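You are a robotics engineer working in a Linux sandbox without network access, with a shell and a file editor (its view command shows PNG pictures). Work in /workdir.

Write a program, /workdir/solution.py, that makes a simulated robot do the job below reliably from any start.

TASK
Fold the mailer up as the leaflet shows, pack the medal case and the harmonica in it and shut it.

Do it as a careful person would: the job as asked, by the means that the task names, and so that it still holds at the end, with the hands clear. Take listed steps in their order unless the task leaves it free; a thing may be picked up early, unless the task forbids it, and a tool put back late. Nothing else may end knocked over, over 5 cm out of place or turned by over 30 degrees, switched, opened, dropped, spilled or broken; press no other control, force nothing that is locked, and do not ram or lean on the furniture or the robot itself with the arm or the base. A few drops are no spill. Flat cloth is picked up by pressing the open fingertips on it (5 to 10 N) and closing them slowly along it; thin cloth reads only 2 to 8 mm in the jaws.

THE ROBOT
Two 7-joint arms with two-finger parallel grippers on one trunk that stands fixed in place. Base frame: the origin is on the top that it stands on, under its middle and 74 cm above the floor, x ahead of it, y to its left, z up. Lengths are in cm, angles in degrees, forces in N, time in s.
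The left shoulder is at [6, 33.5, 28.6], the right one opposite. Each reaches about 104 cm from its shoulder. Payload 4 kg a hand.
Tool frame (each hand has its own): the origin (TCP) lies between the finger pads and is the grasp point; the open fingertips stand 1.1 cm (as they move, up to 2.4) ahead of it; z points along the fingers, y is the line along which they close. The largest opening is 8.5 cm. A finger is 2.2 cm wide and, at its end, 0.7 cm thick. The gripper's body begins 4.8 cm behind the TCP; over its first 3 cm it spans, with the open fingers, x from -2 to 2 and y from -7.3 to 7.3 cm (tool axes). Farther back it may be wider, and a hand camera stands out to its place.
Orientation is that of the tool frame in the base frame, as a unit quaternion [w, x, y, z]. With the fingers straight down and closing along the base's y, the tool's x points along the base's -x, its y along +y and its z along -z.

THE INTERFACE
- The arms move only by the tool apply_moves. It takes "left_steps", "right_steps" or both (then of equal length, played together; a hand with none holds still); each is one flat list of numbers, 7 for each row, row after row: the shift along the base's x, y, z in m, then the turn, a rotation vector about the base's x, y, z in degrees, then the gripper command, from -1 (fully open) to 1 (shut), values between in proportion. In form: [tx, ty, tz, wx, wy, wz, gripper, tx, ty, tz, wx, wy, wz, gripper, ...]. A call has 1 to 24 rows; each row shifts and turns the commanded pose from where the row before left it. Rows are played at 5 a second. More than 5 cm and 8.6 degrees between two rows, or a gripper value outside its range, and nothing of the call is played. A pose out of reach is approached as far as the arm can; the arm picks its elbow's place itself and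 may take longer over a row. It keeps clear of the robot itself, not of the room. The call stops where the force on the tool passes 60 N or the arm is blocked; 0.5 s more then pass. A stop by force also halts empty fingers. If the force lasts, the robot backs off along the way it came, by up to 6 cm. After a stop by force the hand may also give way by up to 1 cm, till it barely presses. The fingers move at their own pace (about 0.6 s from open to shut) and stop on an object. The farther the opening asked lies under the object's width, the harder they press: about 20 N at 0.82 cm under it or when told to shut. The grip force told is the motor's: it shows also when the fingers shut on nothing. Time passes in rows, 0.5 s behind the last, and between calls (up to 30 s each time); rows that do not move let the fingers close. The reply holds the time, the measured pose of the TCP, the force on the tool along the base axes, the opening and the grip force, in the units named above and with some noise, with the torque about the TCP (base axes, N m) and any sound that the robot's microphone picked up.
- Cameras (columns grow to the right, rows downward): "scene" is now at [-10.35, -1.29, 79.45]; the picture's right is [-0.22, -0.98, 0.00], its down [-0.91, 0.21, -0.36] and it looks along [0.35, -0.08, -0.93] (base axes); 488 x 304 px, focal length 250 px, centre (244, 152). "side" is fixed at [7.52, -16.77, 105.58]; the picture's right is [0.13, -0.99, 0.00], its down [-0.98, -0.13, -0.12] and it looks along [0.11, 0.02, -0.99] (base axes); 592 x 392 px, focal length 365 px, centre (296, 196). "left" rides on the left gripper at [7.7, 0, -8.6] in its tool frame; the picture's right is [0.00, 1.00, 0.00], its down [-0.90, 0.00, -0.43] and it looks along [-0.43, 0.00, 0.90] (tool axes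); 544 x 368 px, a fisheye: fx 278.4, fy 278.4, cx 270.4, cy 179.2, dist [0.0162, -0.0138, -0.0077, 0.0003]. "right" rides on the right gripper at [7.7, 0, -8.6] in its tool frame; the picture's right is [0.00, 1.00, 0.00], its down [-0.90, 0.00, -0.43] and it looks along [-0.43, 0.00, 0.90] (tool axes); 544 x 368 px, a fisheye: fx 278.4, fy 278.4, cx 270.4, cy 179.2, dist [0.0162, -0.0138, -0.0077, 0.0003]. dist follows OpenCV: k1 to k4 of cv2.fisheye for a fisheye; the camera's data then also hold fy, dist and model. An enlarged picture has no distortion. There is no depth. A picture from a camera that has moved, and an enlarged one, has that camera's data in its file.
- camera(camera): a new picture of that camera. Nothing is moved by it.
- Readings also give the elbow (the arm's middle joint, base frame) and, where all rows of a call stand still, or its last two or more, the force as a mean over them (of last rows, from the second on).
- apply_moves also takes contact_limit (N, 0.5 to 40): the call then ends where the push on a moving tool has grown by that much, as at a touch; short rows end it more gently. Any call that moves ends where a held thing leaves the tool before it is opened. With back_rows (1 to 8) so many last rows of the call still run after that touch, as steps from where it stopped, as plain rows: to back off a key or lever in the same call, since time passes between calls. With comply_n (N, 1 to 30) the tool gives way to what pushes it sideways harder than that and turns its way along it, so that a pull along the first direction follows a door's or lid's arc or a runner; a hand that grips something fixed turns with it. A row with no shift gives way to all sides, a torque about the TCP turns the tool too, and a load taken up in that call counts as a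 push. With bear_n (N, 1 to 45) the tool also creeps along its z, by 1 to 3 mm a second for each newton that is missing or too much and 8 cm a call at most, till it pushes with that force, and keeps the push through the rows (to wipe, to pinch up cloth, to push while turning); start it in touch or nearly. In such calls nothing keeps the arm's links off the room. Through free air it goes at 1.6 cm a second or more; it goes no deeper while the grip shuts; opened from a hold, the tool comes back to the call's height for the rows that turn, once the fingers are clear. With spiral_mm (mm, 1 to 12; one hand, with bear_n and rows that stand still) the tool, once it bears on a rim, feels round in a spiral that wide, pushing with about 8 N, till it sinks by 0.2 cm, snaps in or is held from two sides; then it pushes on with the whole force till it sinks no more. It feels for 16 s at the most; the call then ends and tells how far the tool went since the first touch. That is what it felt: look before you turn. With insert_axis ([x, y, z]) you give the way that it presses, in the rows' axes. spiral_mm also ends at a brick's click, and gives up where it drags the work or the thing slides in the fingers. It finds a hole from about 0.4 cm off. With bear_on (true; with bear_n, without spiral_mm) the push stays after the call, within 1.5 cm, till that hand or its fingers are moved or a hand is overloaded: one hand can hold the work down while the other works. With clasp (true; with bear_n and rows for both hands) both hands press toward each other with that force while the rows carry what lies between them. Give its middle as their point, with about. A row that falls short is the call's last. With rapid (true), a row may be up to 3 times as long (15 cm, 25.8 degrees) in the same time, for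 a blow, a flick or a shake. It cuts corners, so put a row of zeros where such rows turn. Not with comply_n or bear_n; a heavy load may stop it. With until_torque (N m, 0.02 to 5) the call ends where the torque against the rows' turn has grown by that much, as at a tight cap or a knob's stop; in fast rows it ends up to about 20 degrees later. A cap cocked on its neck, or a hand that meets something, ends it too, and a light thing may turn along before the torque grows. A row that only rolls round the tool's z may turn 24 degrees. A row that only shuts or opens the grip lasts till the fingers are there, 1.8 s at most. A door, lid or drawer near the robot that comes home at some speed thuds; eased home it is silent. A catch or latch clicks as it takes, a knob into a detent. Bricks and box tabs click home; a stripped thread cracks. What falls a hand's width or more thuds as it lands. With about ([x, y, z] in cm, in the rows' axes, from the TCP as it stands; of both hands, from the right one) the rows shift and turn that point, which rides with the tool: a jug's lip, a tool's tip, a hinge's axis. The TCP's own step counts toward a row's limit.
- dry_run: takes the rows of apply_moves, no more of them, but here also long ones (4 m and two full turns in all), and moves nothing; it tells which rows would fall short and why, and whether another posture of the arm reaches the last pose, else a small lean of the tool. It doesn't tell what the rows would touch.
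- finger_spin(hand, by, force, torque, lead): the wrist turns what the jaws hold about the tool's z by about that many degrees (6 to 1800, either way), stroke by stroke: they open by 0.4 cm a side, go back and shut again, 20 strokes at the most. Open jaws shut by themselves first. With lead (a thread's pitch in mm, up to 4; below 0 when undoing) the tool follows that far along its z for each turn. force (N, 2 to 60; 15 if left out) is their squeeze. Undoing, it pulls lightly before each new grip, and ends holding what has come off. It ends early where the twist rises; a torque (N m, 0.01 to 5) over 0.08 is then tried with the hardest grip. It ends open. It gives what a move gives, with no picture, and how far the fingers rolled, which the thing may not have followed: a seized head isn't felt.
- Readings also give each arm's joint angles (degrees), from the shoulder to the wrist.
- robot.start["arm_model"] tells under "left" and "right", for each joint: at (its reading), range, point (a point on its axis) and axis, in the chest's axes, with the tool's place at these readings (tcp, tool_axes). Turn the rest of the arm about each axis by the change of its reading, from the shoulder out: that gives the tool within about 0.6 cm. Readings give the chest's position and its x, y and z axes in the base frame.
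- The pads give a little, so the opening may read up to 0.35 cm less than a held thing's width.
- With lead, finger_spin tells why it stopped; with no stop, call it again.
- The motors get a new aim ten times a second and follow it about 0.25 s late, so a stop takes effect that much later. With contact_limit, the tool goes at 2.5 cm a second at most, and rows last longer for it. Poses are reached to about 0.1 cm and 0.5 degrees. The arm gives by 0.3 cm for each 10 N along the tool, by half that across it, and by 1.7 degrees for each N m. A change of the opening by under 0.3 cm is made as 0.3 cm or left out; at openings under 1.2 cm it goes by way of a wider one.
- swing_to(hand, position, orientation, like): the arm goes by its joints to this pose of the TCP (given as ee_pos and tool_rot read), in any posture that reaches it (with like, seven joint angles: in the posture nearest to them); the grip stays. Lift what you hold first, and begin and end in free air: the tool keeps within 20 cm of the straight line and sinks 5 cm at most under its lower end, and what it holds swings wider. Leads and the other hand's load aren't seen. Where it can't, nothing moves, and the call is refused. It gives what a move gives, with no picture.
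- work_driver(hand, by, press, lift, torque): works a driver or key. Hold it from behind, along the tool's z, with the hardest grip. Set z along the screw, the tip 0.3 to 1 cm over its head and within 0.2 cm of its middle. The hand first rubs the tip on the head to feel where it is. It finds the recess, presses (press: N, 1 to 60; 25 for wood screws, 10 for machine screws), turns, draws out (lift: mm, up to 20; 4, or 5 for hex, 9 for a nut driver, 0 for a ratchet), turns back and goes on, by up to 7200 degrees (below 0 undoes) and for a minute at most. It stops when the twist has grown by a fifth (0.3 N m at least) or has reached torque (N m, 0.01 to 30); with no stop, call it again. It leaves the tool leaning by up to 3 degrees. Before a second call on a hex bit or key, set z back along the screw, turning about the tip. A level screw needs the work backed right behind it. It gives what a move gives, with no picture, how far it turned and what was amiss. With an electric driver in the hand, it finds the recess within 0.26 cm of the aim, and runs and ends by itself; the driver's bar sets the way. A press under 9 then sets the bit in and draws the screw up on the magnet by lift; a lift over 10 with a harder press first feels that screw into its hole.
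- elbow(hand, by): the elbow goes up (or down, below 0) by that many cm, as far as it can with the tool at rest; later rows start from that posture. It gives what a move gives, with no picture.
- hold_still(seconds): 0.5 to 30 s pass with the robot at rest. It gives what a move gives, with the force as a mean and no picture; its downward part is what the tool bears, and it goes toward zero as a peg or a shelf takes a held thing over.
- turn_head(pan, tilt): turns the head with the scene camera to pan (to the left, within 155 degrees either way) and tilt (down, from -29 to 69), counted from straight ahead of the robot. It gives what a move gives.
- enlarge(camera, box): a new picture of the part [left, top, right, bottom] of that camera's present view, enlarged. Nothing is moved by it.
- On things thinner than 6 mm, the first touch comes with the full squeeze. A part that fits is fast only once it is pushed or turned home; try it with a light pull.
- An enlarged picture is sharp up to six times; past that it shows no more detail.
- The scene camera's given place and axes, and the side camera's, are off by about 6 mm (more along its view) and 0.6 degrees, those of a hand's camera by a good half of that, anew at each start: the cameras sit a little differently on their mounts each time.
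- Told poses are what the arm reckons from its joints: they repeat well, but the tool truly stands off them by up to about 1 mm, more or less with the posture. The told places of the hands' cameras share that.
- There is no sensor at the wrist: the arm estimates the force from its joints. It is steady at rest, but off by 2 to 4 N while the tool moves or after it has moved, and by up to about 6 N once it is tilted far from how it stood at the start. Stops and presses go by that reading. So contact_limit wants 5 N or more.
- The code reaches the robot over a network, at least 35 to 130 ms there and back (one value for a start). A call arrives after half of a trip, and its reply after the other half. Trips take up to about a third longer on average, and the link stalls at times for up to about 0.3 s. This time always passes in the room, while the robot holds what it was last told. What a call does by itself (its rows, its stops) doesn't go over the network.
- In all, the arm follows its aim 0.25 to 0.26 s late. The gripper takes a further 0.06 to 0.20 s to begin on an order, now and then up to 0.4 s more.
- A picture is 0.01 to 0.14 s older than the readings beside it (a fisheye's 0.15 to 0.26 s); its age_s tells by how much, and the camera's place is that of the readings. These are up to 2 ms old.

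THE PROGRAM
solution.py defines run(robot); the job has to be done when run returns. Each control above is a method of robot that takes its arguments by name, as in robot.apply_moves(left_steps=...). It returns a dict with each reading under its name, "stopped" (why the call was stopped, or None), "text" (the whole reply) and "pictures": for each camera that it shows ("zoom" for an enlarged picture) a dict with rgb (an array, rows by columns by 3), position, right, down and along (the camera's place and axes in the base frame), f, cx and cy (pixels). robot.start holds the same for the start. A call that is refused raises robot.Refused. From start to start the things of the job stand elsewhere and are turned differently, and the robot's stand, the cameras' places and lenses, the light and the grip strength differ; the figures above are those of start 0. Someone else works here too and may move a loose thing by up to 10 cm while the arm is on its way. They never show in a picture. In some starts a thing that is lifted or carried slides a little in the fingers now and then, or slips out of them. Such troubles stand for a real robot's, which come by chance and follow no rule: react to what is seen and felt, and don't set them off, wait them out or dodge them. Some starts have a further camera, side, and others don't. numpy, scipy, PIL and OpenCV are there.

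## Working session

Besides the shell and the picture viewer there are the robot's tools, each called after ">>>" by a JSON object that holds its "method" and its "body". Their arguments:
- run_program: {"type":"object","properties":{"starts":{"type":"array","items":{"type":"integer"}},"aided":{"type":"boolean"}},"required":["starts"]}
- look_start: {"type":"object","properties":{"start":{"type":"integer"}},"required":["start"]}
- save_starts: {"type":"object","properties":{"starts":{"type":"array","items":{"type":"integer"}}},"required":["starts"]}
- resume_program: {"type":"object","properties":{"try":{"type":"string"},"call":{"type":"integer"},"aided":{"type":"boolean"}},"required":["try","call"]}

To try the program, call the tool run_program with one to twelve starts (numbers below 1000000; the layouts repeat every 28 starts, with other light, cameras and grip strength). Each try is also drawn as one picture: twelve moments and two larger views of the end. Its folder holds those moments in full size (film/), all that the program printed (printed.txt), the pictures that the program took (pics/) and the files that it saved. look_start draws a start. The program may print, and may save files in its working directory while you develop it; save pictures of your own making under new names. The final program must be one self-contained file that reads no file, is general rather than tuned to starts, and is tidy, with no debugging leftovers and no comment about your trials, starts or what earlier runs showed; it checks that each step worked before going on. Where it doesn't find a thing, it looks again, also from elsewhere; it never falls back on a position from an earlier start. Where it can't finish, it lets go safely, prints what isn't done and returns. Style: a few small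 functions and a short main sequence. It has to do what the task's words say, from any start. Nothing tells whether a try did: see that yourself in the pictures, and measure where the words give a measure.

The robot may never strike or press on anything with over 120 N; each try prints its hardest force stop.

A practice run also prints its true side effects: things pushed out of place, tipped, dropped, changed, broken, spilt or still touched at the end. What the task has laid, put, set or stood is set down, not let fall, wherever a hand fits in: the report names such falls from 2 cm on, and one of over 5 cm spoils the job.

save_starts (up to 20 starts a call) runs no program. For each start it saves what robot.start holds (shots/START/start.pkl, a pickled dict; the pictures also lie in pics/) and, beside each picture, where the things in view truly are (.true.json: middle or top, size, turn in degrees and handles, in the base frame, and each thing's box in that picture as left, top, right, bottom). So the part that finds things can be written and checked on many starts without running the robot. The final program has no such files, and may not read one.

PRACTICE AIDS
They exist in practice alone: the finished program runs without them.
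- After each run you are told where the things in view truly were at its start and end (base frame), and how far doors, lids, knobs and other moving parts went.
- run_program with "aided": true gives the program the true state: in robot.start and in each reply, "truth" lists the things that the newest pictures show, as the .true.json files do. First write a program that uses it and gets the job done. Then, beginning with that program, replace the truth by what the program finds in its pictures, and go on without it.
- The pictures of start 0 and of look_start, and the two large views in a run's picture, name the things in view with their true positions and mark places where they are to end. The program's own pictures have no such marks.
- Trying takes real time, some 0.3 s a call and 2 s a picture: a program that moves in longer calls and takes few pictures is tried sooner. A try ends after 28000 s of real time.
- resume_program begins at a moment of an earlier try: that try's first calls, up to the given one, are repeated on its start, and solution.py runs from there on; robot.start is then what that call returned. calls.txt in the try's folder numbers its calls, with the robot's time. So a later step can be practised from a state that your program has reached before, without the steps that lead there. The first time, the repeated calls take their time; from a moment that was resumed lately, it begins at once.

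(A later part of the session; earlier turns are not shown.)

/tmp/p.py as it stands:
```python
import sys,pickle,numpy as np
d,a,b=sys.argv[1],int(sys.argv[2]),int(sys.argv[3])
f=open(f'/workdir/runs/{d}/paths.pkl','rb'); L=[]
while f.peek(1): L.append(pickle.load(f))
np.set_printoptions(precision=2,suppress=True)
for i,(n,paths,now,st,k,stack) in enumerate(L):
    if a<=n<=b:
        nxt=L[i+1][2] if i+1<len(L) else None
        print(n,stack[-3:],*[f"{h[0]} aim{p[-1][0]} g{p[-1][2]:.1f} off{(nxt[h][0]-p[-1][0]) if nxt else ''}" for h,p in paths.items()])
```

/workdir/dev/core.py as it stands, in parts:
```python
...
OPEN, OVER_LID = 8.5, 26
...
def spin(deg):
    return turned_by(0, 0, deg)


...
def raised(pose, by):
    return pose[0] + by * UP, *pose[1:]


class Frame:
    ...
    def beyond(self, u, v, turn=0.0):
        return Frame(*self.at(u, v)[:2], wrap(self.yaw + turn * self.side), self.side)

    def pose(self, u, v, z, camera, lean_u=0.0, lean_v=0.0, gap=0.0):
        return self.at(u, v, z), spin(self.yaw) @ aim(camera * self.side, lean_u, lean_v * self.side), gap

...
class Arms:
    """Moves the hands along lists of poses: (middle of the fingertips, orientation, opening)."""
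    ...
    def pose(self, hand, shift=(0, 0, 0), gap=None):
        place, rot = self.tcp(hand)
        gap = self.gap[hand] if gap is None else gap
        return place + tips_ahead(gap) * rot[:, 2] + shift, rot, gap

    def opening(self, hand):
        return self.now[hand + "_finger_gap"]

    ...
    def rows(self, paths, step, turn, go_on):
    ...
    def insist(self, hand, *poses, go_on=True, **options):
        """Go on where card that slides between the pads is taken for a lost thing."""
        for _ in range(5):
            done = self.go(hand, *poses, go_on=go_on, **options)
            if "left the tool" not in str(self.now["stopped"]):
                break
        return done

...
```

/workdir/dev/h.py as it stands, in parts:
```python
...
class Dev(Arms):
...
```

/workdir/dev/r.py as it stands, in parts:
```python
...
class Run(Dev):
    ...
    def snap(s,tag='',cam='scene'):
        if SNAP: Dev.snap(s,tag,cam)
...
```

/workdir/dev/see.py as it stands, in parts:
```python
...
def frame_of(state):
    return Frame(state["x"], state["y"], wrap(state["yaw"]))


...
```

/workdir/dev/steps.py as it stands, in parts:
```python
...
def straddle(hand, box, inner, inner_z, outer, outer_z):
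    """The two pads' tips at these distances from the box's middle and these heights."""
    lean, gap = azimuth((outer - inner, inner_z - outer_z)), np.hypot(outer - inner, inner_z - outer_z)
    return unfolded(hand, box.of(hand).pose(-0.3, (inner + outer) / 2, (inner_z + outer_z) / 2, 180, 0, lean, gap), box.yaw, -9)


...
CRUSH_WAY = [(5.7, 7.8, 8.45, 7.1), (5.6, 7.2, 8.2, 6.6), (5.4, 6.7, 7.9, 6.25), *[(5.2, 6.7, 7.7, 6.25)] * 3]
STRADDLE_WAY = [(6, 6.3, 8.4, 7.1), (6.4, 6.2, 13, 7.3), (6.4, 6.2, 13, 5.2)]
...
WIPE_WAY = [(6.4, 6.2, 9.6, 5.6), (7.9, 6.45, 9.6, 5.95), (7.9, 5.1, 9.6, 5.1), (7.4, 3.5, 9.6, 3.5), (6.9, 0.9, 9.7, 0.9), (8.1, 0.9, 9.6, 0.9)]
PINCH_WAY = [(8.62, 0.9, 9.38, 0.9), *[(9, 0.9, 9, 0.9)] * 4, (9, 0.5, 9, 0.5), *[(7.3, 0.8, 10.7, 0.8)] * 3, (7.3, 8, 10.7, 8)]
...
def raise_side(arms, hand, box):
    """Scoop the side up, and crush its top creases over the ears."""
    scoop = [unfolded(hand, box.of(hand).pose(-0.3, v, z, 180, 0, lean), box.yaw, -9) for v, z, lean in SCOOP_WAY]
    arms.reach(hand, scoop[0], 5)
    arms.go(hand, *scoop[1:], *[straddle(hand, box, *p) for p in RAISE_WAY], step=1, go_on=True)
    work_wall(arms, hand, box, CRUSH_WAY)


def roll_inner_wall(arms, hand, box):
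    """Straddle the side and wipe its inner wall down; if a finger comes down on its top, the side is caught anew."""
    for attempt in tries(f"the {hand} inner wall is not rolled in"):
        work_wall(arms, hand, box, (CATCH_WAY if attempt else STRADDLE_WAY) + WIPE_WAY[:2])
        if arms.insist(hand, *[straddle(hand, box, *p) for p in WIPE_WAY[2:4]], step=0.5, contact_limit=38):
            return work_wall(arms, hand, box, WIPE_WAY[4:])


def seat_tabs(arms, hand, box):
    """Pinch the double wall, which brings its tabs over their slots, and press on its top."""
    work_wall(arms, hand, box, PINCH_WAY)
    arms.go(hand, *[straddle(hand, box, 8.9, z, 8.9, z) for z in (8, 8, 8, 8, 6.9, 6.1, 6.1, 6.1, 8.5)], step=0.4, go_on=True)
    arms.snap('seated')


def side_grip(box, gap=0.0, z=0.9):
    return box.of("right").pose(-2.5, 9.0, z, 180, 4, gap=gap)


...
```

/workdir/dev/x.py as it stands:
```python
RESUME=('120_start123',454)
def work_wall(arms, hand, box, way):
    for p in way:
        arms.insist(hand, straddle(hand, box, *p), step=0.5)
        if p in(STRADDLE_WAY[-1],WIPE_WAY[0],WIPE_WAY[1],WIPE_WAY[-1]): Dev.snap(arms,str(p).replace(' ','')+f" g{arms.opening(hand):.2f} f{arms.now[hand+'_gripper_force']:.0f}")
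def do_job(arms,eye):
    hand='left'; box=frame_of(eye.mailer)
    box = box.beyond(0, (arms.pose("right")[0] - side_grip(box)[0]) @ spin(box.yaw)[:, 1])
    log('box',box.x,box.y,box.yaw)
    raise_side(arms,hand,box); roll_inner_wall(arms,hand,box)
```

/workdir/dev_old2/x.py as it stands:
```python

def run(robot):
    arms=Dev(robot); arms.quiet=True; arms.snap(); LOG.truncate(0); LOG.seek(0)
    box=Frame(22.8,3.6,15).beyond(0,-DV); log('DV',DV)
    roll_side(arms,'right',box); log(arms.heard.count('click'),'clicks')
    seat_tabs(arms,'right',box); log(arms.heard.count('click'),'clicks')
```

```bash
cd /workdir; python /tmp/p.py 120_start98 448 470 | cut -c1-120| sed 's/\[.*\] l aim/ /'; sed -n 451,468p runs/120_start98/calls.txt | awk '{printf "%s:%.1f ",$1,$2-p; p=$2}'; echo; python - <<'E'
import pickle,glob,numpy as np,sys
sys.path.insert(0,'/workdir/dev')
for d in sorted(glob.glob('/workdir/runs/120_*')+glob.glob('/workdir/runs/117_*')):
    f=open(d+'/paths.pkl','rb'); L=[]
    while f.peek(1): L.append(pickle.load(f))
    T={int(l.split()[0]):float(l.split()[1]) for l in open(d+'/calls.txt') if l.split()[0].isdigit()}
    for i,(n,paths,now,st,k,stack) in enumerate(L[:-8]):
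        (h,p),*_=paths.items()
        if 'roll_inner_wall' in stack and abs(p[-1][2]-2.53)<.02:
            print(d[-12:],h[0],*[f"{(L[j+1][2][h][0]-L[j][1][h][-1][0])[2]:+.2f}/g{L[j][1][h][-1][2]:.1f}/{T[L[j][0]+1]-T[L[j][0]]:.1f}" for j in range(i-1,i+7) if h in L[j][1]])
E
```

```text
448  [24.   38.    5.14] g0.0 off[ 0.08 -0.02 -0.04]
450  [27.17 19.84  0.78] g0.0 off[-0.05 -0.01  0.03]
451  [23.1   3.98  8.07] g2.7 off[ 0.01 -0.04  0.14]
453  [23.09  3.93  7.62] g2.8 off[ 0.04 -0.05  0.19]
454  [23.05  3.76  7.07] g2.7 off[0.07 0.1  0.29]
455  [22.98  3.52  6.64] g2.5 off[0.02 0.03 0.27]
456  [22.93  3.33  6.64] g2.5 off[0.02 0.08 0.23]
457  [22.93  3.33  6.64] g2.5 off[0.02 0.06 0.21]
458  [22.93  3.33  6.64] g2.5 off[0.01 0.06 0.21]
459  [23.12  4.05  6.86] g2.5 off[0.01 0.03 0.04]
460  [23.74  6.47  6.92] g6.7 off[0.02 0.08 0.14]
461  [23.74  6.47  5.87] g6.7 off[0.01 0.04 0.1 ]
462  [23.32  4.83  6.07] g3.3 off[-0.01  0.07  0.03]
463  [23.51  5.55  6.29] g1.8 off[-0.05  0.06 -0.01]
464  [23.44  5.31  3.67] g2.2 off[0.05 0.02 0.1 ]
465  [23.39  5.12  1.07] g2.8 off[-0.05  0.04  0.07]
466  [23.53  5.65  1.07] g1.5 off[-0.06 -0.15  0.01]
467  [23.57  5.8   1.07] g0.8 off[-0.02 -0.02  0.03]
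468  [23.57  5.8   1.07] g0.0 off[-0.05  0.08 -0.01]
469  [23.57  5.8   1.07] g0.0 off[-0.05  0.07  0.  ]
470  [23.57  5.8   1.07] g0.0 off[-0.04  0.07  0.  ]
451:1196.4 452:5.6 453:1.5 454:0.8 455:1.1 456:1.0 457:0.8 458:0.8 459:0.9 460:1.4 461:2.0 462:1.4 463:1.5 464:1.3 465:2.5 466:1.9 467:1.0 468:0.8 
117_start101 r +0.26/g2.5/0.8 +0.05/g2.5/1.4 +0.06/g6.7/2.0 +0.07/g6.7/1.2 +0.02/g3.3/1.4 +0.09/g1.8/1.2 +0.08/g2.2/2.5 +0.27/g2.8/1.8
117_start101 l +0.22/g2.5/0.7 +0.04/g2.5/1.4 +0.08/g6.7/2.0 +0.08/g6.7/1.2 +0.03/g3.3/1.4 +0.11/g1.8/1.7 +0.08/g2.2/2.7 +0.17/g2.8/1.9
/117_start76 r +0.21/g2.5/0.7 +0.10/g2.5/1.4 +0.06/g6.7/2.0 +0.05/g6.7/1.2 +0.08/g3.3/1.7 +0.09/g3.3/0.6 +0.07/g3.3/0.8 -0.04/g1.8/1.1
/117_start76 l +0.15/g2.5/0.7 -0.06/g2.5/1.4 +0.08/g6.7/1.9 +0.01/g6.7/1.3 -0.01/g3.3/1.4 -0.06/g1.8/1.1 +0.14/g2.2/2.0 +0.13/g2.8/1.8
/117_start85 r +0.24/g2.5/0.8 -0.00/g2.5/2.1 +0.00/g6.7/2.0 -0.04/g6.7/1.2 +0.03/g3.3/2.2 -0.02/g1.8/1.1 -0.00/g1.8/0.8 +0.11/g2.2/2.0
/117_start85 l +0.10/g2.5/0.7 +0.02/g2.5/1.4 +0.06/g6.7/2.2 +0.05/g6.7/1.2 -0.01/g3.3/1.4 -0.00/g1.8/1.2 +0.13/g2.2/2.0 +0.02/g2.8/2.3
/117_start86 r +0.20/g2.5/0.8 +0.05/g2.5/1.4 +0.09/g6.7/1.9 +0.08/g6.7/1.2 -0.00/g3.3/1.4 +0.18/g1.8/2.3 +0.09/g1.8/0.7 -0.02/g2.2/2.0
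/117_start86 l +0.26/g2.5/0.8 +0.06/g2.5/2.1 +0.07/g6.7/2.7 -0.01/g6.7/1.2 +0.02/g3.3/1.4 +0.06/g1.8/1.8 +0.07/g1.8/0.7 +0.03/g2.2/2.6
/117_start88 r +0.20/g2.5/0.9 +0.04/g2.5/1.5 +0.02/g6.7/2.1 +0.02/g6.7/1.2 +0.03/g3.3/1.5 +0.03/g1.8/1.2 +0.08/g1.8/0.9 +0.05/g2.2/2.0
/117_start88 l +0.16/g2.5/0.8 -0.00/g2.5/1.7 +0.06/g6.7/2.3 +0.09/g6.7/1.2 -0.01/g3.3/1.5 +0.05/g1.8/1.2 +0.08/g2.2/2.1 +0.10/g2.8/1.8
/117_start89 r +0.31/g2.5/0.7 +0.02/g2.5/1.4 +0.12/g6.7/2.0 +0.08/g6.7/1.2 +0.04/g3.3/1.3 +0.06/g1.8/1.2 +0.07/g2.2/2.5 +0.16/g2.8/1.8
/117_start89 l +0.15/g2.5/0.8 +0.07/g2.5/1.4 +0.10/g6.7/2.0 +0.02/g6.7/1.2 +0.06/g3.3/1.5 -0.02/g1.8/1.1 -0.06/g1.8/0.8 +0.02/g2.2/2.5
/117_start90 r +0.26/g2.5/0.8 +0.09/g2.5/1.4 +0.06/g6.7/2.0 +0.06/g6.7/1.3 +0.05/g3.3/1.5 +0.01/g1.8/1.2 +0.07/g2.2/2.1 +0.04/g2.8/2.4
/117_start90 l +0.17/g2.5/0.9 +0.07/g2.5/1.4 +0.07/g6.7/2.1 +0.07/g6.7/1.3 +0.01/g3.3/1.4 +0.08/g1.8/1.3 +0.10/g2.2/2.0 +0.09/g2.8/1.8
/117_start91 r +0.26/g2.5/0.8 +0.05/g2.5/1.3 -0.00/g6.7/2.0 +0.04/g6.7/1.2 +0.01/g3.3/1.4 +0.03/g1.8/1.1 +0.06/g2.2/2.0 +0.13/g2.8/1.8
/117_start91 l +0.20/g2.5/0.8 +0.03/g2.5/2.2 +0.03/g6.7/1.9 +0.02/g6.7/1.4 +0.01/g3.3/1.4 +0.08/g1.8/1.1 +0.11/g2.2/2.0 +0.13/g2.8/1.7
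/117_start92 r +0.16/g2.5/0.8 +0.03/g2.5/1.5 +0.00/g6.7/2.0 +0.01/g6.7/1.2 +0.01/g3.3/1.4 +0.16/g1.8/1.8 +0.08/g1.8/0.8 -0.05/g2.2/2.0
/117_start92 l +0.14/g2.5/0.8 +0.02/g2.5/1.4 +0.10/g6.7/2.2 -0.01/g6.7/1.3 -0.00/g3.3/1.5 +0.14/g1.8/2.2 +0.04/g1.8/0.8 -0.05/g2.2/2.0
/117_start94 r +0.24/g2.5/0.9 +0.05/g2.5/1.6 +0.07/g6.7/2.0 +0.06/g6.7/1.3 +0.03/g3.3/1.4 +0.10/g1.8/1.2 +0.11/g1.8/0.8 +0.05/g2.2/2.5
/117_start94 l +0.24/g2.5/0.8 +0.09/g2.5/1.4 +0.05/g6.7/2.1 +0.06/g6.7/1.2 +0.02/g3.3/1.4 +0.08/g1.8/1.5 +2.56/g2.2/1.1 +0.01/g2.2/2.1
/117_start95 r +0.24/g2.5/0.8 +0.05/g2.5/1.4 +0.04/g6.7/2.0 +0.03/g6.7/1.2 +0.02/g3.3/2.2 -0.04/g1.8/1.2 +2.08/g2.2/1.5 +0.04/g2.2/2.5
/117_start95 l +0.21/g2.5/0.8 +0.05/g2.5/1.3 +0.06/g6.7/2.0 +0.08/g6.7/1.2 -0.03/g3.3/1.4 +0.05/g1.8/1.3 +0.18/g2.2/2.0 +0.11/g2.8/1.8
120_start100 r +0.12/g2.5/0.7 -0.06/g2.5/1.4 +0.02/g6.7/1.9 -0.08/g6.7/1.2 -0.13/g3.3/1.3 -0.05/g1.8/1.7 -0.00/g2.2/1.9 -0.08/g2.8/2.2
120_start100 l +0.19/g2.5/0.8 +0.02/g2.5/1.3 +0.01/g6.7/2.7 -0.06/g6.7/1.2 -0.12/g3.3/1.3 -0.07/g1.8/1.1 +0.02/g2.2/2.6 -0.03/g2.8/2.4
120_start102 r +0.16/g2.5/0.7 -0.03/g2.5/1.4 +0.03/g6.7/1.9 -0.05/g6.7/1.2 -0.07/g3.3/1.4 +0.05/g1.8/1.6 +0.06/g2.2/2.0 +0.09/g2.8/1.7
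120_start102 l +0.21/g2.5/0.8 +0.06/g2.5/1.3 +0.08/g6.7/2.0 +0.08/g6.7/1.2 +0.04/g3.3/1.3 -0.05/g1.8/1.2 +0.05/g1.8/0.7 +0.07/g2.2/2.0
120_start105 r +0.29/g2.5/0.7 +0.01/g2.5/1.6 +0.07/g6.7/1.9 -0.02/g6.7/1.9 -0.08/g3.3/1.4 -0.16/g1.8/1.2 +0.12/g1.8/1.2 +0.17/g2.2/1.9
120_start105 l +0.15/g2.5/0.8 +0.04/g2.5/1.3 +0.04/g6.7/2.0 +0.10/g6.7/1.1 +0.01/g3.3/1.4 -0.01/g1.8/1.1 +0.07/g2.2/2.5 +0.09/g2.8/2.2
120_start107 r +0.21/g2.5/0.7 -0.03/g2.5/1.4 +0.07/g6.7/2.0 +0.02/g6.7/1.1 +0.01/g3.3/1.4 +0.07/g1.8/1.1 +0.11/g2.2/2.0 +0.16/g2.8/2.3
120_start107 l +0.16/g2.5/0.8 +0.02/g2.5/1.3 +0.06/g6.7/2.0 +0.03/g6.7/1.1 -0.02/g3.3/1.4 +0.04/g1.8/1.2 +0.01/g2.2/1.9 +0.19/g2.8/1.9
120_start108 r +0.22/g2.5/0.8 +0.05/g2.5/1.4 -0.01/g6.7/2.8 +0.01/g6.7/1.3 -0.12/g3.3/1.4 -0.06/g1.8/1.2 +0.01/g2.2/2.0 -0.04/g2.8/2.4
120_start108 l +0.13/g2.5/0.8 +0.03/g2.5/1.5 -0.00/g6.7/2.1 -0.02/g6.7/1.2 -0.03/g3.3/1.4 +0.00/g1.8/1.2 -0.01/g2.2/2.5 +0.01/g2.8/1.8
120_start109 r +0.18/g2.5/0.8 -0.03/g2.5/1.6 -0.02/g6.7/2.1 +0.02/g6.7/1.5 -0.00/g3.3/1.5 -0.02/g1.8/1.3 +0.09/g2.2/2.0 +0.01/g2.8/2.4
120_start109 l +0.21/g2.5/0.8 +0.03/g2.5/1.6 +0.02/g6.7/2.0 -0.07/g6.7/2.1 -0.04/g3.3/1.4 -0.05/g1.8/1.3 +0.07/g2.2/2.1 -0.01/g2.8/1.9
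120_start110 r +0.16/g2.5/0.7 -0.00/g2.5/1.4 +0.03/g6.7/1.9 -0.02/g6.7/1.2 -0.11/g3.3/1.3 -0.00/g1.8/1.2 +0.08/g2.2/1.9 +0.17/g2.8/1.8
120_start110 l +0.19/g2.5/0.8 +0.00/g2.5/1.3 +0.02/g6.7/2.0 +0.03/g6.7/1.1 +0.01/g3.3/1.4 -0.04/g1.8/1.1 +0.11/g2.2/2.0 +0.06/g2.8/1.7
120_start115 r +0.21/g2.5/0.8 +0.00/g2.5/1.4 +0.09/g6.7/2.0 +0.10/g6.7/1.1 -0.04/g3.3/1.4 +0.13/g1.8/1.8 +0.08/g1.8/0.7 +0.04/g2.2/2.0
120_start115 l +0.31/g2.5/0.7 +0.09/g2.5/1.4 +0.13/g6.7/1.9 +0.05/g6.7/1.2 +0.07/g3.3/1.3 +0.07/g1.8/1.2 +0.23/g2.2/1.9 +0.17/g2.8/1.8
120_start123 r +0.19/g2.5/0.8 +0.01/g2.5/1.5 +0.07/g6.7/1.9 +0.04/g6.7/1.2 -0.02/g3.3/1.4 +0.07/g1.8/1.6 +0.14/g2.2/2.0 +0.26/g2.8/1.7
120_start123 l +0.19/g2.5/0.7 -0.02/g2.5/1.5 -0.06/g6.7/2.7 -0.10/g6.7/1.1 -0.14/g3.3/1.4 -0.13/g1.8/1.7 -0.00/g2.2/1.9 -0.10/g2.8/1.8
120_start125 r +0.17/g2.5/0.7 -0.04/g2.5/1.4 -0.03/g6.7/2.7 -0.00/g6.7/1.2 -0.13/g3.3/1.3 -0.10/g1.8/1.0 +0.10/g1.8/1.3 +0.10/g2.2/1.9
120_start125 l +0.17/g2.5/0.7 +0.04/g2.5/1.4 +0.09/g6.7/1.9 +0.08/g6.7/1.2 +0.00/g3.3/1.3 +0.04/g1.8/1.7 +0.08/g2.2/2.4 +0.10/g2.8/1.8
/120_start98 r +0.24/g2.5/0.8 +0.05/g2.5/1.9 +0.12/g6.7/2.1 +0.07/g6.7/1.2 -0.02/g3.3/1.4 +0.20/g1.8/2.3 +0.04/g1.8/0.8 -0.00/g2.2/2.1
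/120_start98 l +0.21/g2.5/0.9 +0.04/g2.5/1.4 +0.14/g6.7/2.0 +0.10/g6.7/1.4 +0.03/g3.3/1.5 -0.01/g1.8/1.3 +0.10/g2.2/2.5 +0.07/g2.8/1.9
/120_start99 r +0.17/g2.5/0.8 +0.01/g2.5/1.4 +0.01/g6.7/2.0 -0.01/g6.7/1.4 -0.04/g3.3/1.3 -0.03/g1.8/1.2 -0.01/g2.2/2.5 +0.03/g2.8/2.3
/120_start99 l +0.24/g2.5/0.8 -0.01/g2.5/1.4 +0.05/g6.7/2.0 +0.04/g6.7/1.2 -0.02/g3.3/1.4 -0.04/g1.8/1.2 +0.04/g2.2/2.5 +0.01/g2.8/1.8
```

```bash
cd /workdir; ls runs/120_start98/film runs/120_start123/film; tail -3 runs/120_start98/calls.txt runs/120_start123/calls.txt; python /tmp/p.py 120_start98 471 510 | cut -c1-120| sed 's/\[.*\] l aim/ /' | awk 'NR<16'; cat dev/mont
```

```text
runs/120_start123/film:
00_0s.png
01_48s.png
02_93s.png
03_126s.png
04_205s.png
05_309s.png
06_474s.png
07_604s.png
08_758s.png
09_878s.png
10_1041s.png
11_1258s.png

runs/120_start98/film:
00_0s.png
01_48s.png
02_97s.png
03_129s.png
04_210s.png
05_324s.png
06_495s.png
07_638s.png
08_764s.png
09_886s.png
10_1055s.png
11_1276s.png
471  [23.57  5.8   1.07] g0.0 off[-0.04  0.07  0.  ]
472  [23.57  5.8   0.67] g0.0 off[-0.03  0.06  0.35]
473  [23.57  5.8   0.97] g3.4 off[-0.01  0.06  0.02]
474  [23.57  5.8   0.97] g3.4 off[-0.01  0.07  0.02]
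475  [23.57  5.8   0.97] g3.4 off[-0.01  0.07  0.02]
476  [23.57  5.8   8.17] g3.4 off[-0.08  0.05  0.1 ]
477  [23.54  5.7   8.67] g0.0 off[-0.05  0.05  0.05]
478  [23.57  5.8   1.07] g0.8 off[-0.03  0.09  0.08]
479  [23.57  5.8   1.07] g0.0 off[-0.05  0.11  0.13]
480  [23.57  5.8   1.07] g0.0 off[-0.05  0.1   0.13]
481  [23.57  5.8   1.07] g0.0 off[-0.05  0.1   0.14]
482  [23.57  5.8   1.07] g0.0 off[-0.05  0.09  0.13]
483  [23.57  5.8   0.67] g0.0 off[-0.05  0.08  0.52]
484  [23.57  5.8   0.97] g3.4 off[-0.09 -0.05  0.14]
485  [23.57  5.8   0.97] g3.4 off[-0.1  -0.02  0.14]
#!/usr/bin/env python3
"""mont [-r run] [-w width] [-c cols] patterns...  -> v/a.png"""
import sys,glob,cv2,numpy as np,argparse,os
ap=argparse.ArgumentParser(); ap.add_argument('-r'); ap.add_argument('-w',type=int,default=600); ap.add_argument('-c',type=int,default=2); ap.add_argument('p',nargs='*')
a=ap.parse_args()
d=sorted(glob.glob('/workdir/runs/*'),key=lambda x:int(os.path.basename(x).split('_')[0]))[-1] if not a.r else glob.glob(f'/workdir/runs/{int(a.r):03d}_*')[0]
fs=[]
for p in a.p or ['']:
    if '/' in p: fs+=sorted(glob.glob(p))
    else: fs+=[f for f in sorted(glob.glob(f'{d}/pics/*{p}*.png')) if p or not os.path.basename(f).startswith('000')]
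h=int(a.w*.66); ims=[]
for f in fs:
    im=cv2.resize(cv2.imread(f),(a.w,h),interpolation=cv2.INTER_CUBIC); cv2.putText(im,os.path.basename(f)[:-4],(4,14),0,.5,(0,255,255),1); ims.append(im)
while len(ims)%a.c: ims.append(np.zeros_like(ims[0]))
cv2.imwrite('/workdir/v/a.png',np.vstack([np.hstack(ims[i:i+a.c]) for i in range(0,len(ims),a.c)]))
print(d,len(fs))tail: option used in invalid context -- 3
```

```bash
cd /workdir; ls runs/120_start123/pics | tail -4; python - <<'E'
import cv2,numpy as np
ims=[]
for d in('120_start123','120_start98'):
    im=cv2.imread(f'runs/{d}/film.png'); print(im.shape); h=im.shape[0]; ims.append(im[int(h*.55):])
cv2.imwrite('v/a.png',np.vstack(ims))
E
```

```text
505_zoom.json
505_zoom.png
506_zoom.json
506_zoom.png
(1000, 1280, 3)
(1000, 1280, 3)
```

View /workdir/v/a.png

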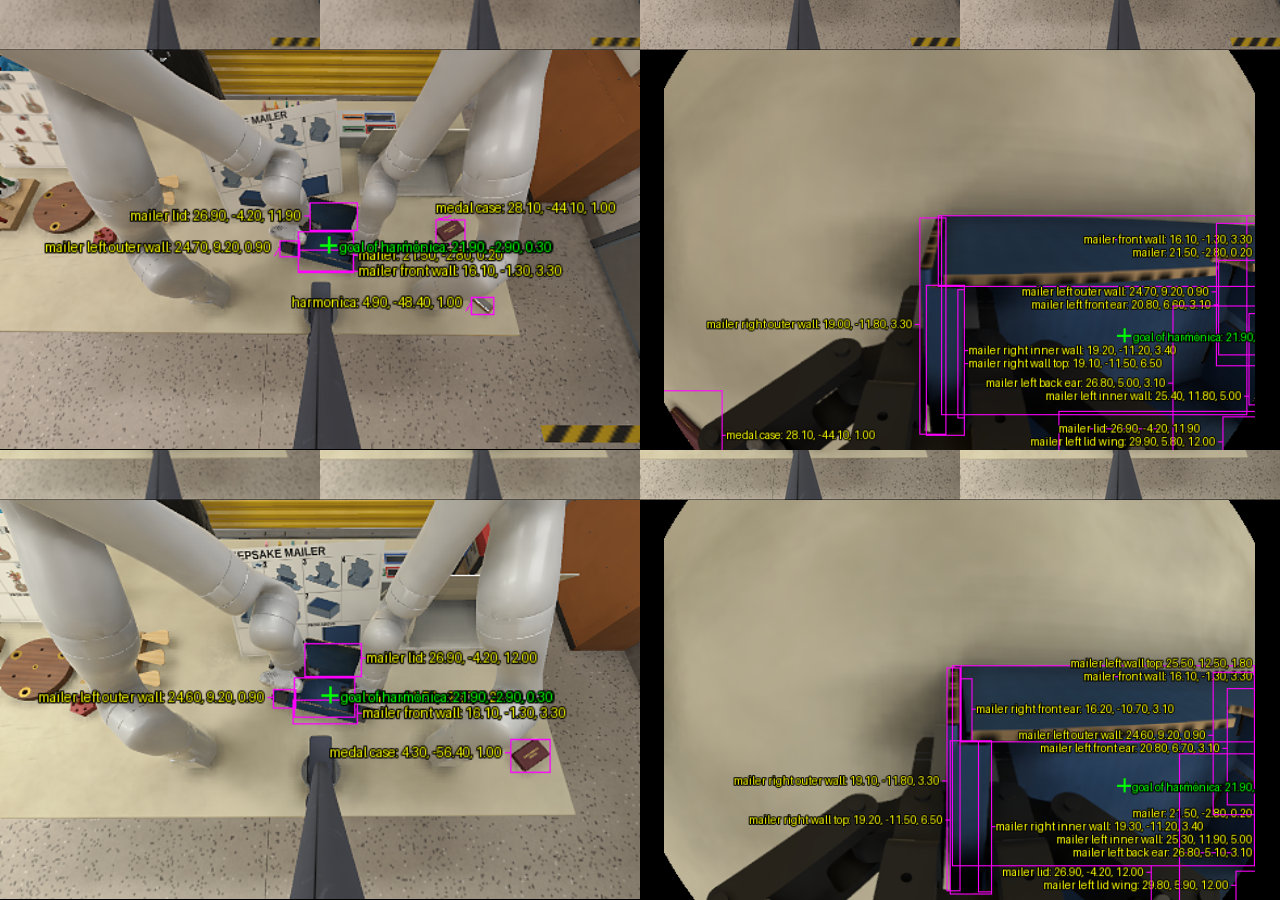

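```bash
cd /workdir; cat > dev/xp.py <<'E'
RESUME=('120_start123',454)
LAG=0; DZ=0; DV=0; STEP=.5
_rows=Arms.rows
def lagged(s,paths,step,turn,go_on):
    g0=dict(s.gap); rows,last=_rows(s,paths,step,turn,go_on)
    if LAGON[0] and LAG:
        for h,r in rows.items():
            gs=[1-2*g0[h]/OPEN]*LAG+[x[6] for x in r] if LAG>0 else [x[6] for x in r][-LAG:]+[r[-1][6]]*-LAG
            r+= [[0]*7 for _ in range(len(gs)-len(r))]
            for x,g in zip(r,gs): x[6]=float(np.clip(g,-1,1))
    return rows,last
Arms.rows=lagged; LAGON=[False]
def work_wall(arms, hand, box, way):
    for p in way:
        LAGON[0]=p not in CRUSH_WAY
        arms.insist(hand, raised(straddle(hand, box, *p),DZ), step=STEP if LAGON[0] else .5)
        if p not in CRUSH_WAY[:-1] and p not in PINCH_WAY[2:]: Dev.snap(arms,str(p).replace(' ','')+f" g{arms.opening(hand):.2f} f{arms.now[hand+'_gripper_force']:.0f}")
    LAGON[0]=False
def setup(arms,eye):
    box=frame_of(eye.mailer)
    return box.beyond(0, DV+(arms.pose("right")[0] - side_grip(box)[0]) @ spin(box.yaw)[:, 1])
E
cat dev/xp.py > dev/x.py; cat >> dev/x.py <<'E'
LAG=2; DZ=-.1
def do_job(arms,eye):
    hand='left'; box=setup(arms,eye)
    raise_side(arms,hand,box); roll_inner_wall(arms,hand,box)
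    work_wall(arms,hand,box,PINCH_WAY[:2])
E
dev/mk model see eye items steps lid main r x
```

```text
(no output)
```

>>> {"method": "resume_program", "body": {"try": "120_start123", "call": 454, "aided": true}}

```text
start 123: the program ran to its end; ended at 1217 s after 30 calls; force stops 0; side effects: kb box is still touched; kb box right side is still touched; kb box right inner is still touched; kb box left side is still touched; kb box left inner is still touched; picture: runs/123_start123/film.png
truly, at the start (base frame, cm): mailer middle [13.1, -11.4, 0.2], turned -83.0 degrees; medal case middle [10.9, 16.7, 1.0], turned -35.0 degrees; mailer inside top [13.5, -11.4, 0.3], turned -83.0 degrees; harmonica middle [4.9, -48.4, 1.0], turned 44.0 degrees; mailer tuck flap middle [38.6, -8.2, 0.2], turned to -0.0 degrees (shut 90.0, open 0.0); mailer lid middle [30.4, -9.2, 0.2], turned to -0.0 degrees (shut 90.0, open 0.0); mailer left lid wing middle [29.1, 1.2, 0.2], turned to 0.0 degrees (shut 90.0, open 0.0); mailer leaflet middle [47.2, 14.8, 13.3], turned -75.0 degrees; mailer right lid wing middle [31.7, -19.7, 0.2], turned to 0.0 degrees (shut 90.0, open 0.0); mailer back wall middle [21.8, -10.3, 0.2], turned to -0.0 degrees (shut 90.0, open 0.0); mailer left back ear middle [20.2, 1.1, 0.2], turned to 0.0 degrees (shut 90.0, open 0.0); mailer right back ear middle [23.1, -21.7, 0.2], turned to 0.0 degrees (shut 90.0, open 0.0); mailer left outer wall middle [11.5, 1.0, 0.2], turned to -0.0 degrees (shut 90.0, open 0.0); mailer left wall top middle [11.1, 4.4, 0.2], turned to 0.0 degrees (shut 90.0, open 0.0); dock leaflet middle [51.9, -35.0, 13.3], turned 90.0 degrees; mailer left inner wall middle [10.6, 7.8, 0.2], turned to 0.0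 degrees (shut 90.0, open 0.0)
truly, at the end (base frame, cm): mailer middle [21.4, -2.8, 0.2], turned -105.0 degrees; medal case middle [28.1, -44.1, 1.0], turned -60.0 degrees; mailer inside top [21.8, -2.9, 0.3], turned -105.0 degrees; harmonica middle [4.9, -48.4, 1.0], turned 44.0 degrees; mailer left inner wall middle [23.6, 5.6, 3.5], turned to 102.7 degrees (shut 90.0, open 0.0); mailer left outer wall middle [23.8, 6.2, 3.3], turned to 90.0 degrees (shut 90.0, open 0.0); mailer right outer wall middle [19.0, -11.9, 3.3], turned to 89.6 degrees (shut 90.0, open 0.0); mailer right inner wall middle [19.2, -11.2, 3.4], turned to 93.1 degrees (shut 90.0, open 0.0); mailer left front ear middle [20.7, 6.7, 3.1], turned to 89.6 degrees (shut 90.0, open 0.0); mailer left wall top middle [23.7, 5.8, 6.5], turned to 77.6 degrees (shut 90.0, open 0.0); mailer left back ear middle [26.7, 5.1, 3.1], turned to 89.6 degrees (shut 90.0, open 0.0); mailer right wall top middle [19.1, -11.5, 6.5], turned to 87.4 degrees (shut 90.0, open 0.0); mailer front wall middle [16.0, -1.4, 3.3], turned to 90.9 degrees (shut 90.0, open 0.0); mailer left lid wing middle [29.8, 5.8, 12.0], turned to -7.1 degrees (shut 90.0, open 0.0); mailer back wall middle [26.8, -4.3, 3.3], turned to 90.8 degrees (shut 90.0, open 0.0); mailer right lid wing middle [24.1, -14.5, 12.0], turned to 0.5 degrees (shut 90.0, open 0.0)
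truly, parts that move: mailer tuck flap turns from 90 (shut) to 0 (open) degrees: -0 at the start, -0 to 16.7 on the way, 16.7 at the end; mailer lid turns from 90 (shut) to 0 (open) degrees: -0 at the start, -1.3 to -0 on the way, -1.3 at the end; mailer left lid wing turns from 90 (shut) to 0 (open) degrees: 0 at the start, -7.2 to 0 on the way, -7.1 at the end; mailer right lid wing turns from 90 (shut) to 0 (open) degrees: 0 at the start, 0 to 0.6 on the way, 0.5 at the end; mailer back wall turns from 90 (shut) to 0 (open) degrees: -0 at the start, -0 to 90.9 on the way, 90.8 at the end; mailer left back ear turns from 90 (shut) to 0 (open) degrees: 0 at the start, 0 to 92.3 on the way, 89.6 at the end; mailer right back ear turns from 90 (shut) to 0 (open) degrees: 0 at the start, 0 to 0 on the way, 0 at the end; mailer left outer wall turns from 90 (shut) to 0 (open) degrees: -0 at the start, -0 to 90.5 on the way, 90 at the end
```

```bash
cd /workdir; cat runs/123_start123/log.txt | cut -c1-150
```

```text
#467 t1193 (6,6.3,8.4,7.1) g2.52 f0 BW=91 FW=91 LBE=92 LFE=92 LIW=55 LDW=-7 LOW=78 LWT=58 D=-1 RBE=90 RFE=90 RIW=93 RDW=1 ROW=90 RWT=87 TF=17 box=(21.
#469 t1196 (6.4,6.2,13,7.3) g6.76 f0 
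#471 t1198 (6.4,6.2,13,5.2) g6.76 f1 LIW=54
#473 t1200 (6.4,6.2,9.6,5.6) g3.32 f2 LIW=53 LOW=90 LWT=54
#476 t1202 (7.9,6.45,9.6,5.95) g1.96 f4 LIW=55 LWT=56 box=(21.4,-2.8,-15.0,0)
#479 t1207 (6.9,0.9,9.7,0.9) g2.76 f6 LBE=91 LIW=63 LOW=89 LWT=98 lF[0,0,10]g2.8
#481 t1209 (8.1,0.9,9.6,0.9) g2.00 f14 LBE=90 LFE=90 LIW=91 LWT=79 lF[0,-2,10]g2.0
#483 t1211 (8.62,0.9,9.38,0.9) g0.97 f10 LIW=106 LOW=90 LWT=74 lF[1,1,10]g1.0
DONE 1216.6 cpu 1.6
```

```bash
cd /workdir; sed -i 's/if p not in CRUSH_WAY\[:-1\] and p not in PINCH_WAY\[2:\]:/if WATCH(p):/; s/LAGON\[0\]=p not in CRUSH_WAY/LAGON[0]=WATCH(p)/' dev/xp.py; cat dev/xp.py > dev/x.py; cat >> dev/x.py <<'E'
LAG=2; DZ=.1; SNAP=True
WATCH=lambda p: p in PINCH_WAY
def do_job(arms,eye):
    hand='left'; box=setup(arms,eye)
    raise_side(arms,hand,box); roll_inner_wall(arms,hand,box)
    seat_tabs(arms,hand,box)
E
dev/mk model see eye items steps lid main r x
```

```text
(no output)
```

>>> {"method": "resume_program", "body": {"try": "120_start123", "call": 454, "aided": true}}

```text
start 123: the program ran to its end; ended at 1231 s after 42 calls; force stops 0; side effects: kb box is still touched; kb box right side is still touched; kb box right inner is still touched; picture: runs/124_start123/film.png
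truly, at the start (base frame, cm): mailer middle [13.1, -11.4, 0.2], turned -83.0 degrees; medal case middle [10.9, 16.7, 1.0], turned -35.0 degrees; mailer inside top [13.5, -11.4, 0.3], turned -83.0 degrees; harmonica middle [4.9, -48.4, 1.0], turned 44.0 degrees; mailer tuck flap middle [38.6, -8.2, 0.2], turned to -0.0 degrees (shut 90.0, open 0.0); mailer lid middle [30.4, -9.2, 0.2], turned to -0.0 degrees (shut 90.0, open 0.0); mailer left lid wing middle [29.1, 1.2, 0.2], turned to 0.0 degrees (shut 90.0, open 0.0); mailer leaflet middle [47.2, 14.8, 13.3], turned -75.0 degrees; mailer right lid wing middle [31.7, -19.7, 0.2], turned to 0.0 degrees (shut 90.0, open 0.0); mailer back wall middle [21.8, -10.3, 0.2], turned to -0.0 degrees (shut 90.0, open 0.0); mailer left back ear middle [20.2, 1.1, 0.2], turned to 0.0 degrees (shut 90.0, open 0.0); mailer right back ear middle [23.1, -21.7, 0.2], turned to 0.0 degrees (shut 90.0, open 0.0); mailer left outer wall middle [11.5, 1.0, 0.2], turned to -0.0 degrees (shut 90.0, open 0.0); mailer left wall top middle [11.1, 4.4, 0.2], turned to 0.0 degrees (shut 90.0, open 0.0); dock leaflet middle [51.9, -35.0, 13.3], turned 90.0 degrees; mailer left inner wall middle [10.6, 7.8, 0.2], turned to 0.0 degrees (shut 90.0, open 0.0)
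truly, at the end (base frame, cm): mailer middle [21.4, -2.8, 0.2], turned -105.0 degrees; medal case middle [28.1, -44.1, 1.0], turned -60.0 degrees; mailer inside top [21.8, -2.9, 0.3], turned -105.0 degrees; harmonica middle [4.9, -48.4, 1.0], turned 44.0 degrees; mailer right outer wall middle [19.0, -11.8, 3.3], turned to 89.6 degrees (shut 90.0, open 0.0); mailer right inner wall middle [19.2, -11.2, 3.4], turned to 93.0 degrees (shut 90.0, open 0.0); mailer right wall top middle [19.1, -11.5, 6.5], turned to 87.4 degrees (shut 90.0, open 0.0); mailer left inner wall middle [24.5, 8.6, 6.7], turned to 69.5 degrees (shut 90.0, open 0.0); mailer left lid wing middle [29.8, 5.8, 12.0], turned to -7.1 degrees (shut 90.0, open 0.0); mailer left front ear middle [20.8, 6.7, 3.1], turned to 89.0 degrees (shut 90.0, open 0.0); mailer left wall top middle [25.1, 10.9, 4.6], turned to 33.6 degrees (shut 90.0, open 0.0); mailer left back ear middle [26.8, 5.1, 3.1], turned to 89.2 degrees (shut 90.0, open 0.0); mailer left outer wall middle [24.5, 8.5, 2.2], turned to 40.6 degrees (shut 90.0, open 0.0); mailer front wall middle [16.0, -1.4, 3.3], turned to 90.9 degrees (shut 90.0, open 0.0); mailer lid middle [26.8, -4.3, 11.9], turned to -1.2 degrees (shut 90.0, open 0.0); mailer back wall middle [26.8, -4.3, 3.3], turned to 90.7 degrees (shut 90.0, open 0.0)
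truly, parts that move: mailer tuck flap turns from 90 (shut) to 0 (open) degrees: -0 at the start, -0 to 16.7 on the way, 16.7 at the end; mailer lid turns from 90 (shut) to 0 (open) degrees: -0 at the start, -1.3 to -0 on the way, -1.2 at the end; mailer left lid wing turns from 90 (shut) to 0 (open) degrees: 0 at the start, -7.2 to 0 on the way, -7.1 at the end; mailer right lid wing turns from 90 (shut) to 0 (open) degrees: 0 at the start, 0 to 0.6 on the way, 0.5 at the end; mailer back wall turns from 90 (shut) to 0 (open) degrees: -0 at the start, -0 to 90.9 on the way, 90.7 at the end; mailer left back ear turns from 90 (shut) to 0 (open) degrees: 0 at the start, 0 to 92.5 on the way, 89.2 at the end; mailer right back ear turns from 90 (shut) to 0 (open) degrees: 0 at the start, 0 to 0 on the way, 0 at the end; mailer left outer wall turns from 90 (shut) to 0 (open) degrees: -0 at the start, -0 to 90.5 on the way, 40.6 at the end
```

```bash
cd /workdir; cat runs/124_start123/log.txt | cut -c1-130
```

```text
#476 t1208 (8.62,0.9,9.38,0.9) g0.92 f10 BW=91 FW=91 LBE=90 LFE=90 LIW=120 LDW=-7 LOW=90 LWT=59 D=-1 RBE=90 RFE=90 RIW=93 RDW=1 RO
#478 t1214 (9,0.9,9,0.9) g0.92 f10 LIW=119 LWT=60 RDW=0 lF[1,1,0]g0.9
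#480 t1215 (9,0.9,9,0.9) g0.92 f9  lF[1,1,0]g0.9
#482 t1216 (9,0.9,9,0.9) g0.92 f10  lF[1,1,0]g0.9
#484 t1218 (9,0.9,9,0.9) g0.92 f10  lF[0,1,0]g0.9
#486 t1219 (9,0.5,9,0.5) g0.92 f10 LWT=61 lF[-1,3,12]g0.9
#488 t1220 (7.3,0.8,10.7,0.8) g3.40 f0 LIW=112 LOW=89 LWT=52
#490 t1222 (7.3,0.8,10.7,0.8) g3.40 f0 LIW=113
#492 t1223 (7.3,0.8,10.7,0.8) g3.40 f0 
#494 t1227 (7.3,8,10.7,8) g3.36 f0 LBE=89 LFE=89 LIW=70 LOW=52 LWT=34
#496 t1231 seated LOW=41
DONE 1231.2 cpu 2.1
```

```bash
cd /workdir
cat dev/xp.py > dev/x.py; cat >> dev/x.py <<'E'
DZ=.15; DV=-.3; SNAP=False
CRUSH_WAY=[(5.7, 7.8, 8.45, 7.1), (5.6, 7.2, 8.2, 6.6), (5.9, 6.6, 8.5, 6.15), (5.6, 6.5, 8.2, 6.05), (5.3,6.5,7.9,6.05), *[(5.2, 6.6, 7.7, 6.15)] * 2]
WATCH=lambda p: p in CRUSH_WAY[:-1]+[STRADDLE_WAY[0],STRADDLE_WAY[2],WIPE_WAY[1],WIPE_WAY[4],WIPE_WAY[5],PINCH_WAY[0],PINCH_WAY[-1]]
def do_job(arms,eye):
    hand='left'; box=setup(arms,eye)
    raise_side(arms,hand,box); roll_inner_wall(arms,hand,box)
    seat_tabs(arms,hand,box); Dev.snap(arms,'end')
E
dev/mk model see eye items steps lid main r x
```

```text
(no output)
```

>>> {"method": "resume_program", "body": {"try": "120_start123", "call": 454, "aided": true}}

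```text
start 123: the program ran to its end; ended at 1222 s after 46 calls; force stops 0; side effects: kb box is still touched; kb box right side is still touched; kb box right inner is still touched; picture: runs/125_start123/film.png
truly, at the start (base frame, cm): mailer middle [13.1, -11.4, 0.2], turned -83.0 degrees; medal case middle [10.9, 16.7, 1.0], turned -35.0 degrees; mailer inside top [13.5, -11.4, 0.3], turned -83.0 degrees; harmonica middle [4.9, -48.4, 1.0], turned 44.0 degrees; mailer tuck flap middle [38.6, -8.2, 0.2], turned to -0.0 degrees (shut 90.0, open 0.0); mailer lid middle [30.4, -9.2, 0.2], turned to -0.0 degrees (shut 90.0, open 0.0); mailer left lid wing middle [29.1, 1.2, 0.2], turned to 0.0 degrees (shut 90.0, open 0.0); mailer leaflet middle [47.2, 14.8, 13.3], turned -75.0 degrees; mailer right lid wing middle [31.7, -19.7, 0.2], turned to 0.0 degrees (shut 90.0, open 0.0); mailer back wall middle [21.8, -10.3, 0.2], turned to -0.0 degrees (shut 90.0, open 0.0); mailer left back ear middle [20.2, 1.1, 0.2], turned to 0.0 degrees (shut 90.0, open 0.0); mailer right back ear middle [23.1, -21.7, 0.2], turned to 0.0 degrees (shut 90.0, open 0.0); mailer left outer wall middle [11.5, 1.0, 0.2], turned to -0.0 degrees (shut 90.0, open 0.0); mailer left wall top middle [11.1, 4.4, 0.2], turned to 0.0 degrees (shut 90.0, open 0.0); dock leaflet middle [51.9, -35.0, 13.3], turned 90.0 degrees; mailer left inner wall middle [10.6, 7.8, 0.2], turned to 0.0 degrees (shut 90.0, open 0.0)
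truly, at the end (base frame, cm): mailer middle [21.4, -2.9, 0.2], turned -105.0 degrees; medal case middle [28.1, -44.1, 1.0], turned -60.0 degrees; mailer inside top [21.8, -3.0, 0.3], turned -105.0 degrees; harmonica middle [4.9, -48.4, 1.0], turned 44.0 degrees; mailer right outer wall middle [19.0, -11.9, 3.3], turned to 89.6 degrees (shut 90.0, open 0.0); mailer right inner wall middle [19.2, -11.3, 3.4], turned to 93.1 degrees (shut 90.0, open 0.0); mailer right wall top middle [19.1, -11.6, 6.5], turned to 87.4 degrees (shut 90.0, open 0.0); mailer left wall top middle [23.8, 5.8, 6.5], turned to 81.4 degrees (shut 90.0, open 0.0); mailer left lid wing middle [29.9, 5.7, 12.0], turned to -7.1 degrees (shut 90.0, open 0.0); mailer left inner wall middle [23.7, 5.5, 3.5], turned to 97.9 degrees (shut 90.0, open 0.0); mailer left outer wall middle [23.9, 6.2, 3.3], turned to 89.6 degrees (shut 90.0, open 0.0); mailer left front ear middle [20.8, 6.6, 3.1], turned to 90.0 degrees (shut 90.0, open 0.0); mailer left back ear middle [26.8, 5.0, 3.1], turned to 90.0 degrees (shut 90.0, open 0.0); mailer front wall middle [16.0, -1.4, 3.3], turned to 90.8 degrees (shut 90.0, open 0.0); mailer lid middle [26.9, -4.3, 12.0], turned to -1.4 degrees (shut 90.0, open 0.0); mailer back wall middle [26.8, -4.3, 3.3], turned to 90.7 degrees (shut 90.0, open 0.0)
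truly, parts that move: mailer tuck flap turns from 90 (shut) to 0 (open) degrees: -0 at the start, -0 to 16.7 on the way, 16.7 at the end; mailer lid turns from 90 (shut) to 0 (open) degrees: -0 at the start, -1.4 to -0 on the way, -1.4 at the end; mailer left lid wing turns from 90 (shut) to 0 (open) degrees: 0 at the start, -7.2 to 0 on the way, -7.1 at the end; mailer right lid wing turns from 90 (shut) to 0 (open) degrees: 0 at the start, 0 to 0.6 on the way, 0.5 at the end; mailer back wall turns from 90 (shut) to 0 (open) degrees: -0 at the start, -0 to 90.9 on the way, 90.7 at the end; mailer left back ear turns from 90 (shut) to 0 (open) degrees: 0 at the start, 0 to 95.2 on the way, 90 at the end; mailer right back ear turns from 90 (shut) to 0 (open) degrees: 0 at the start, 0 to 0 on the way, 0 at the end; mailer left outer wall turns from 90 (shut) to 0 (open) degrees: -0 at the start, -0 to 90.5 on the way, 89.6 at the end
```

```bash
cd /workdir; cat runs/125_start123/log.txt | sed 's/ L[BF]E=[0-9]*//g; s/^#[0-9]* t[0-9]* //' | cut -c1-110
```

```text
(5.7,7.8,8.45,7.1) g2.76 f1 BW=91 FW=91 LIW=59 LDW=-7 LOW=90 LWT=17 D=-1 RBE=90 RFE=90 RIW=93 RDW=1 ROW=90 RWT
(5.6,7.2,8.2,6.6) g2.76 f1 LIW=57 LWT=40 lF[0,0,7]g2.8
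(5.9,6.6,8.5,6.15) g2.84 f1 LIW=52 LWT=53 lF[1,1,6]g2.8
(5.6,6.5,8.2,6.05) g2.84 f0 LIW=51 LWT=59 lF[0,0,6]g2.8
(5.3,6.5,7.9,6.05) g2.80 f0 LWT=61 lF[-1,0,5]g2.8
(5.2,6.6,7.7,6.15) g2.52 f0  lF[-1,0,4]g2.5
(5.2,6.6,7.7,6.15) g2.52 f0 LWT=62 lF[0,0,4]g2.5
(6,6.3,8.4,7.1) g2.52 f0 LOW=80 LWT=57
(6.4,6.2,13,5.2) g6.68 f0 LIW=52 LOW=75 LWT=58
(7.9,6.45,9.6,5.95) g1.96 f6 LIW=55 LOW=90 box=(21.4,-2.9,-15.0,1) lF[-3,0,-1]g2.0
(6.9,0.9,9.7,0.9) g2.84 f5 LIW=61 LWT=98 box=(21.4,-2.9,-15.0,0) lF[2,3,7]g2.8
(8.1,0.9,9.6,0.9) g2.20 f26 LIW=84 LWT=83 lF[0,3,9]g2.2
(8.62,0.9,9.38,0.9) g1.25 f23 LIW=110 LWT=70 lF[2,6,14]g1.2
(7.3,8,10.7,8) g3.44 f0 LIW=104 LWT=76 RDW=0
#499 t=1222 l[23.5, 5.5, 8.7] F[0, -2, 0] g0.0 j44,20,-26,131,34,30,98 sw10 e17,24,68 heard: click, click
end LIW=98 LWT=81
DONE 1222.2 cpu 1.9
```

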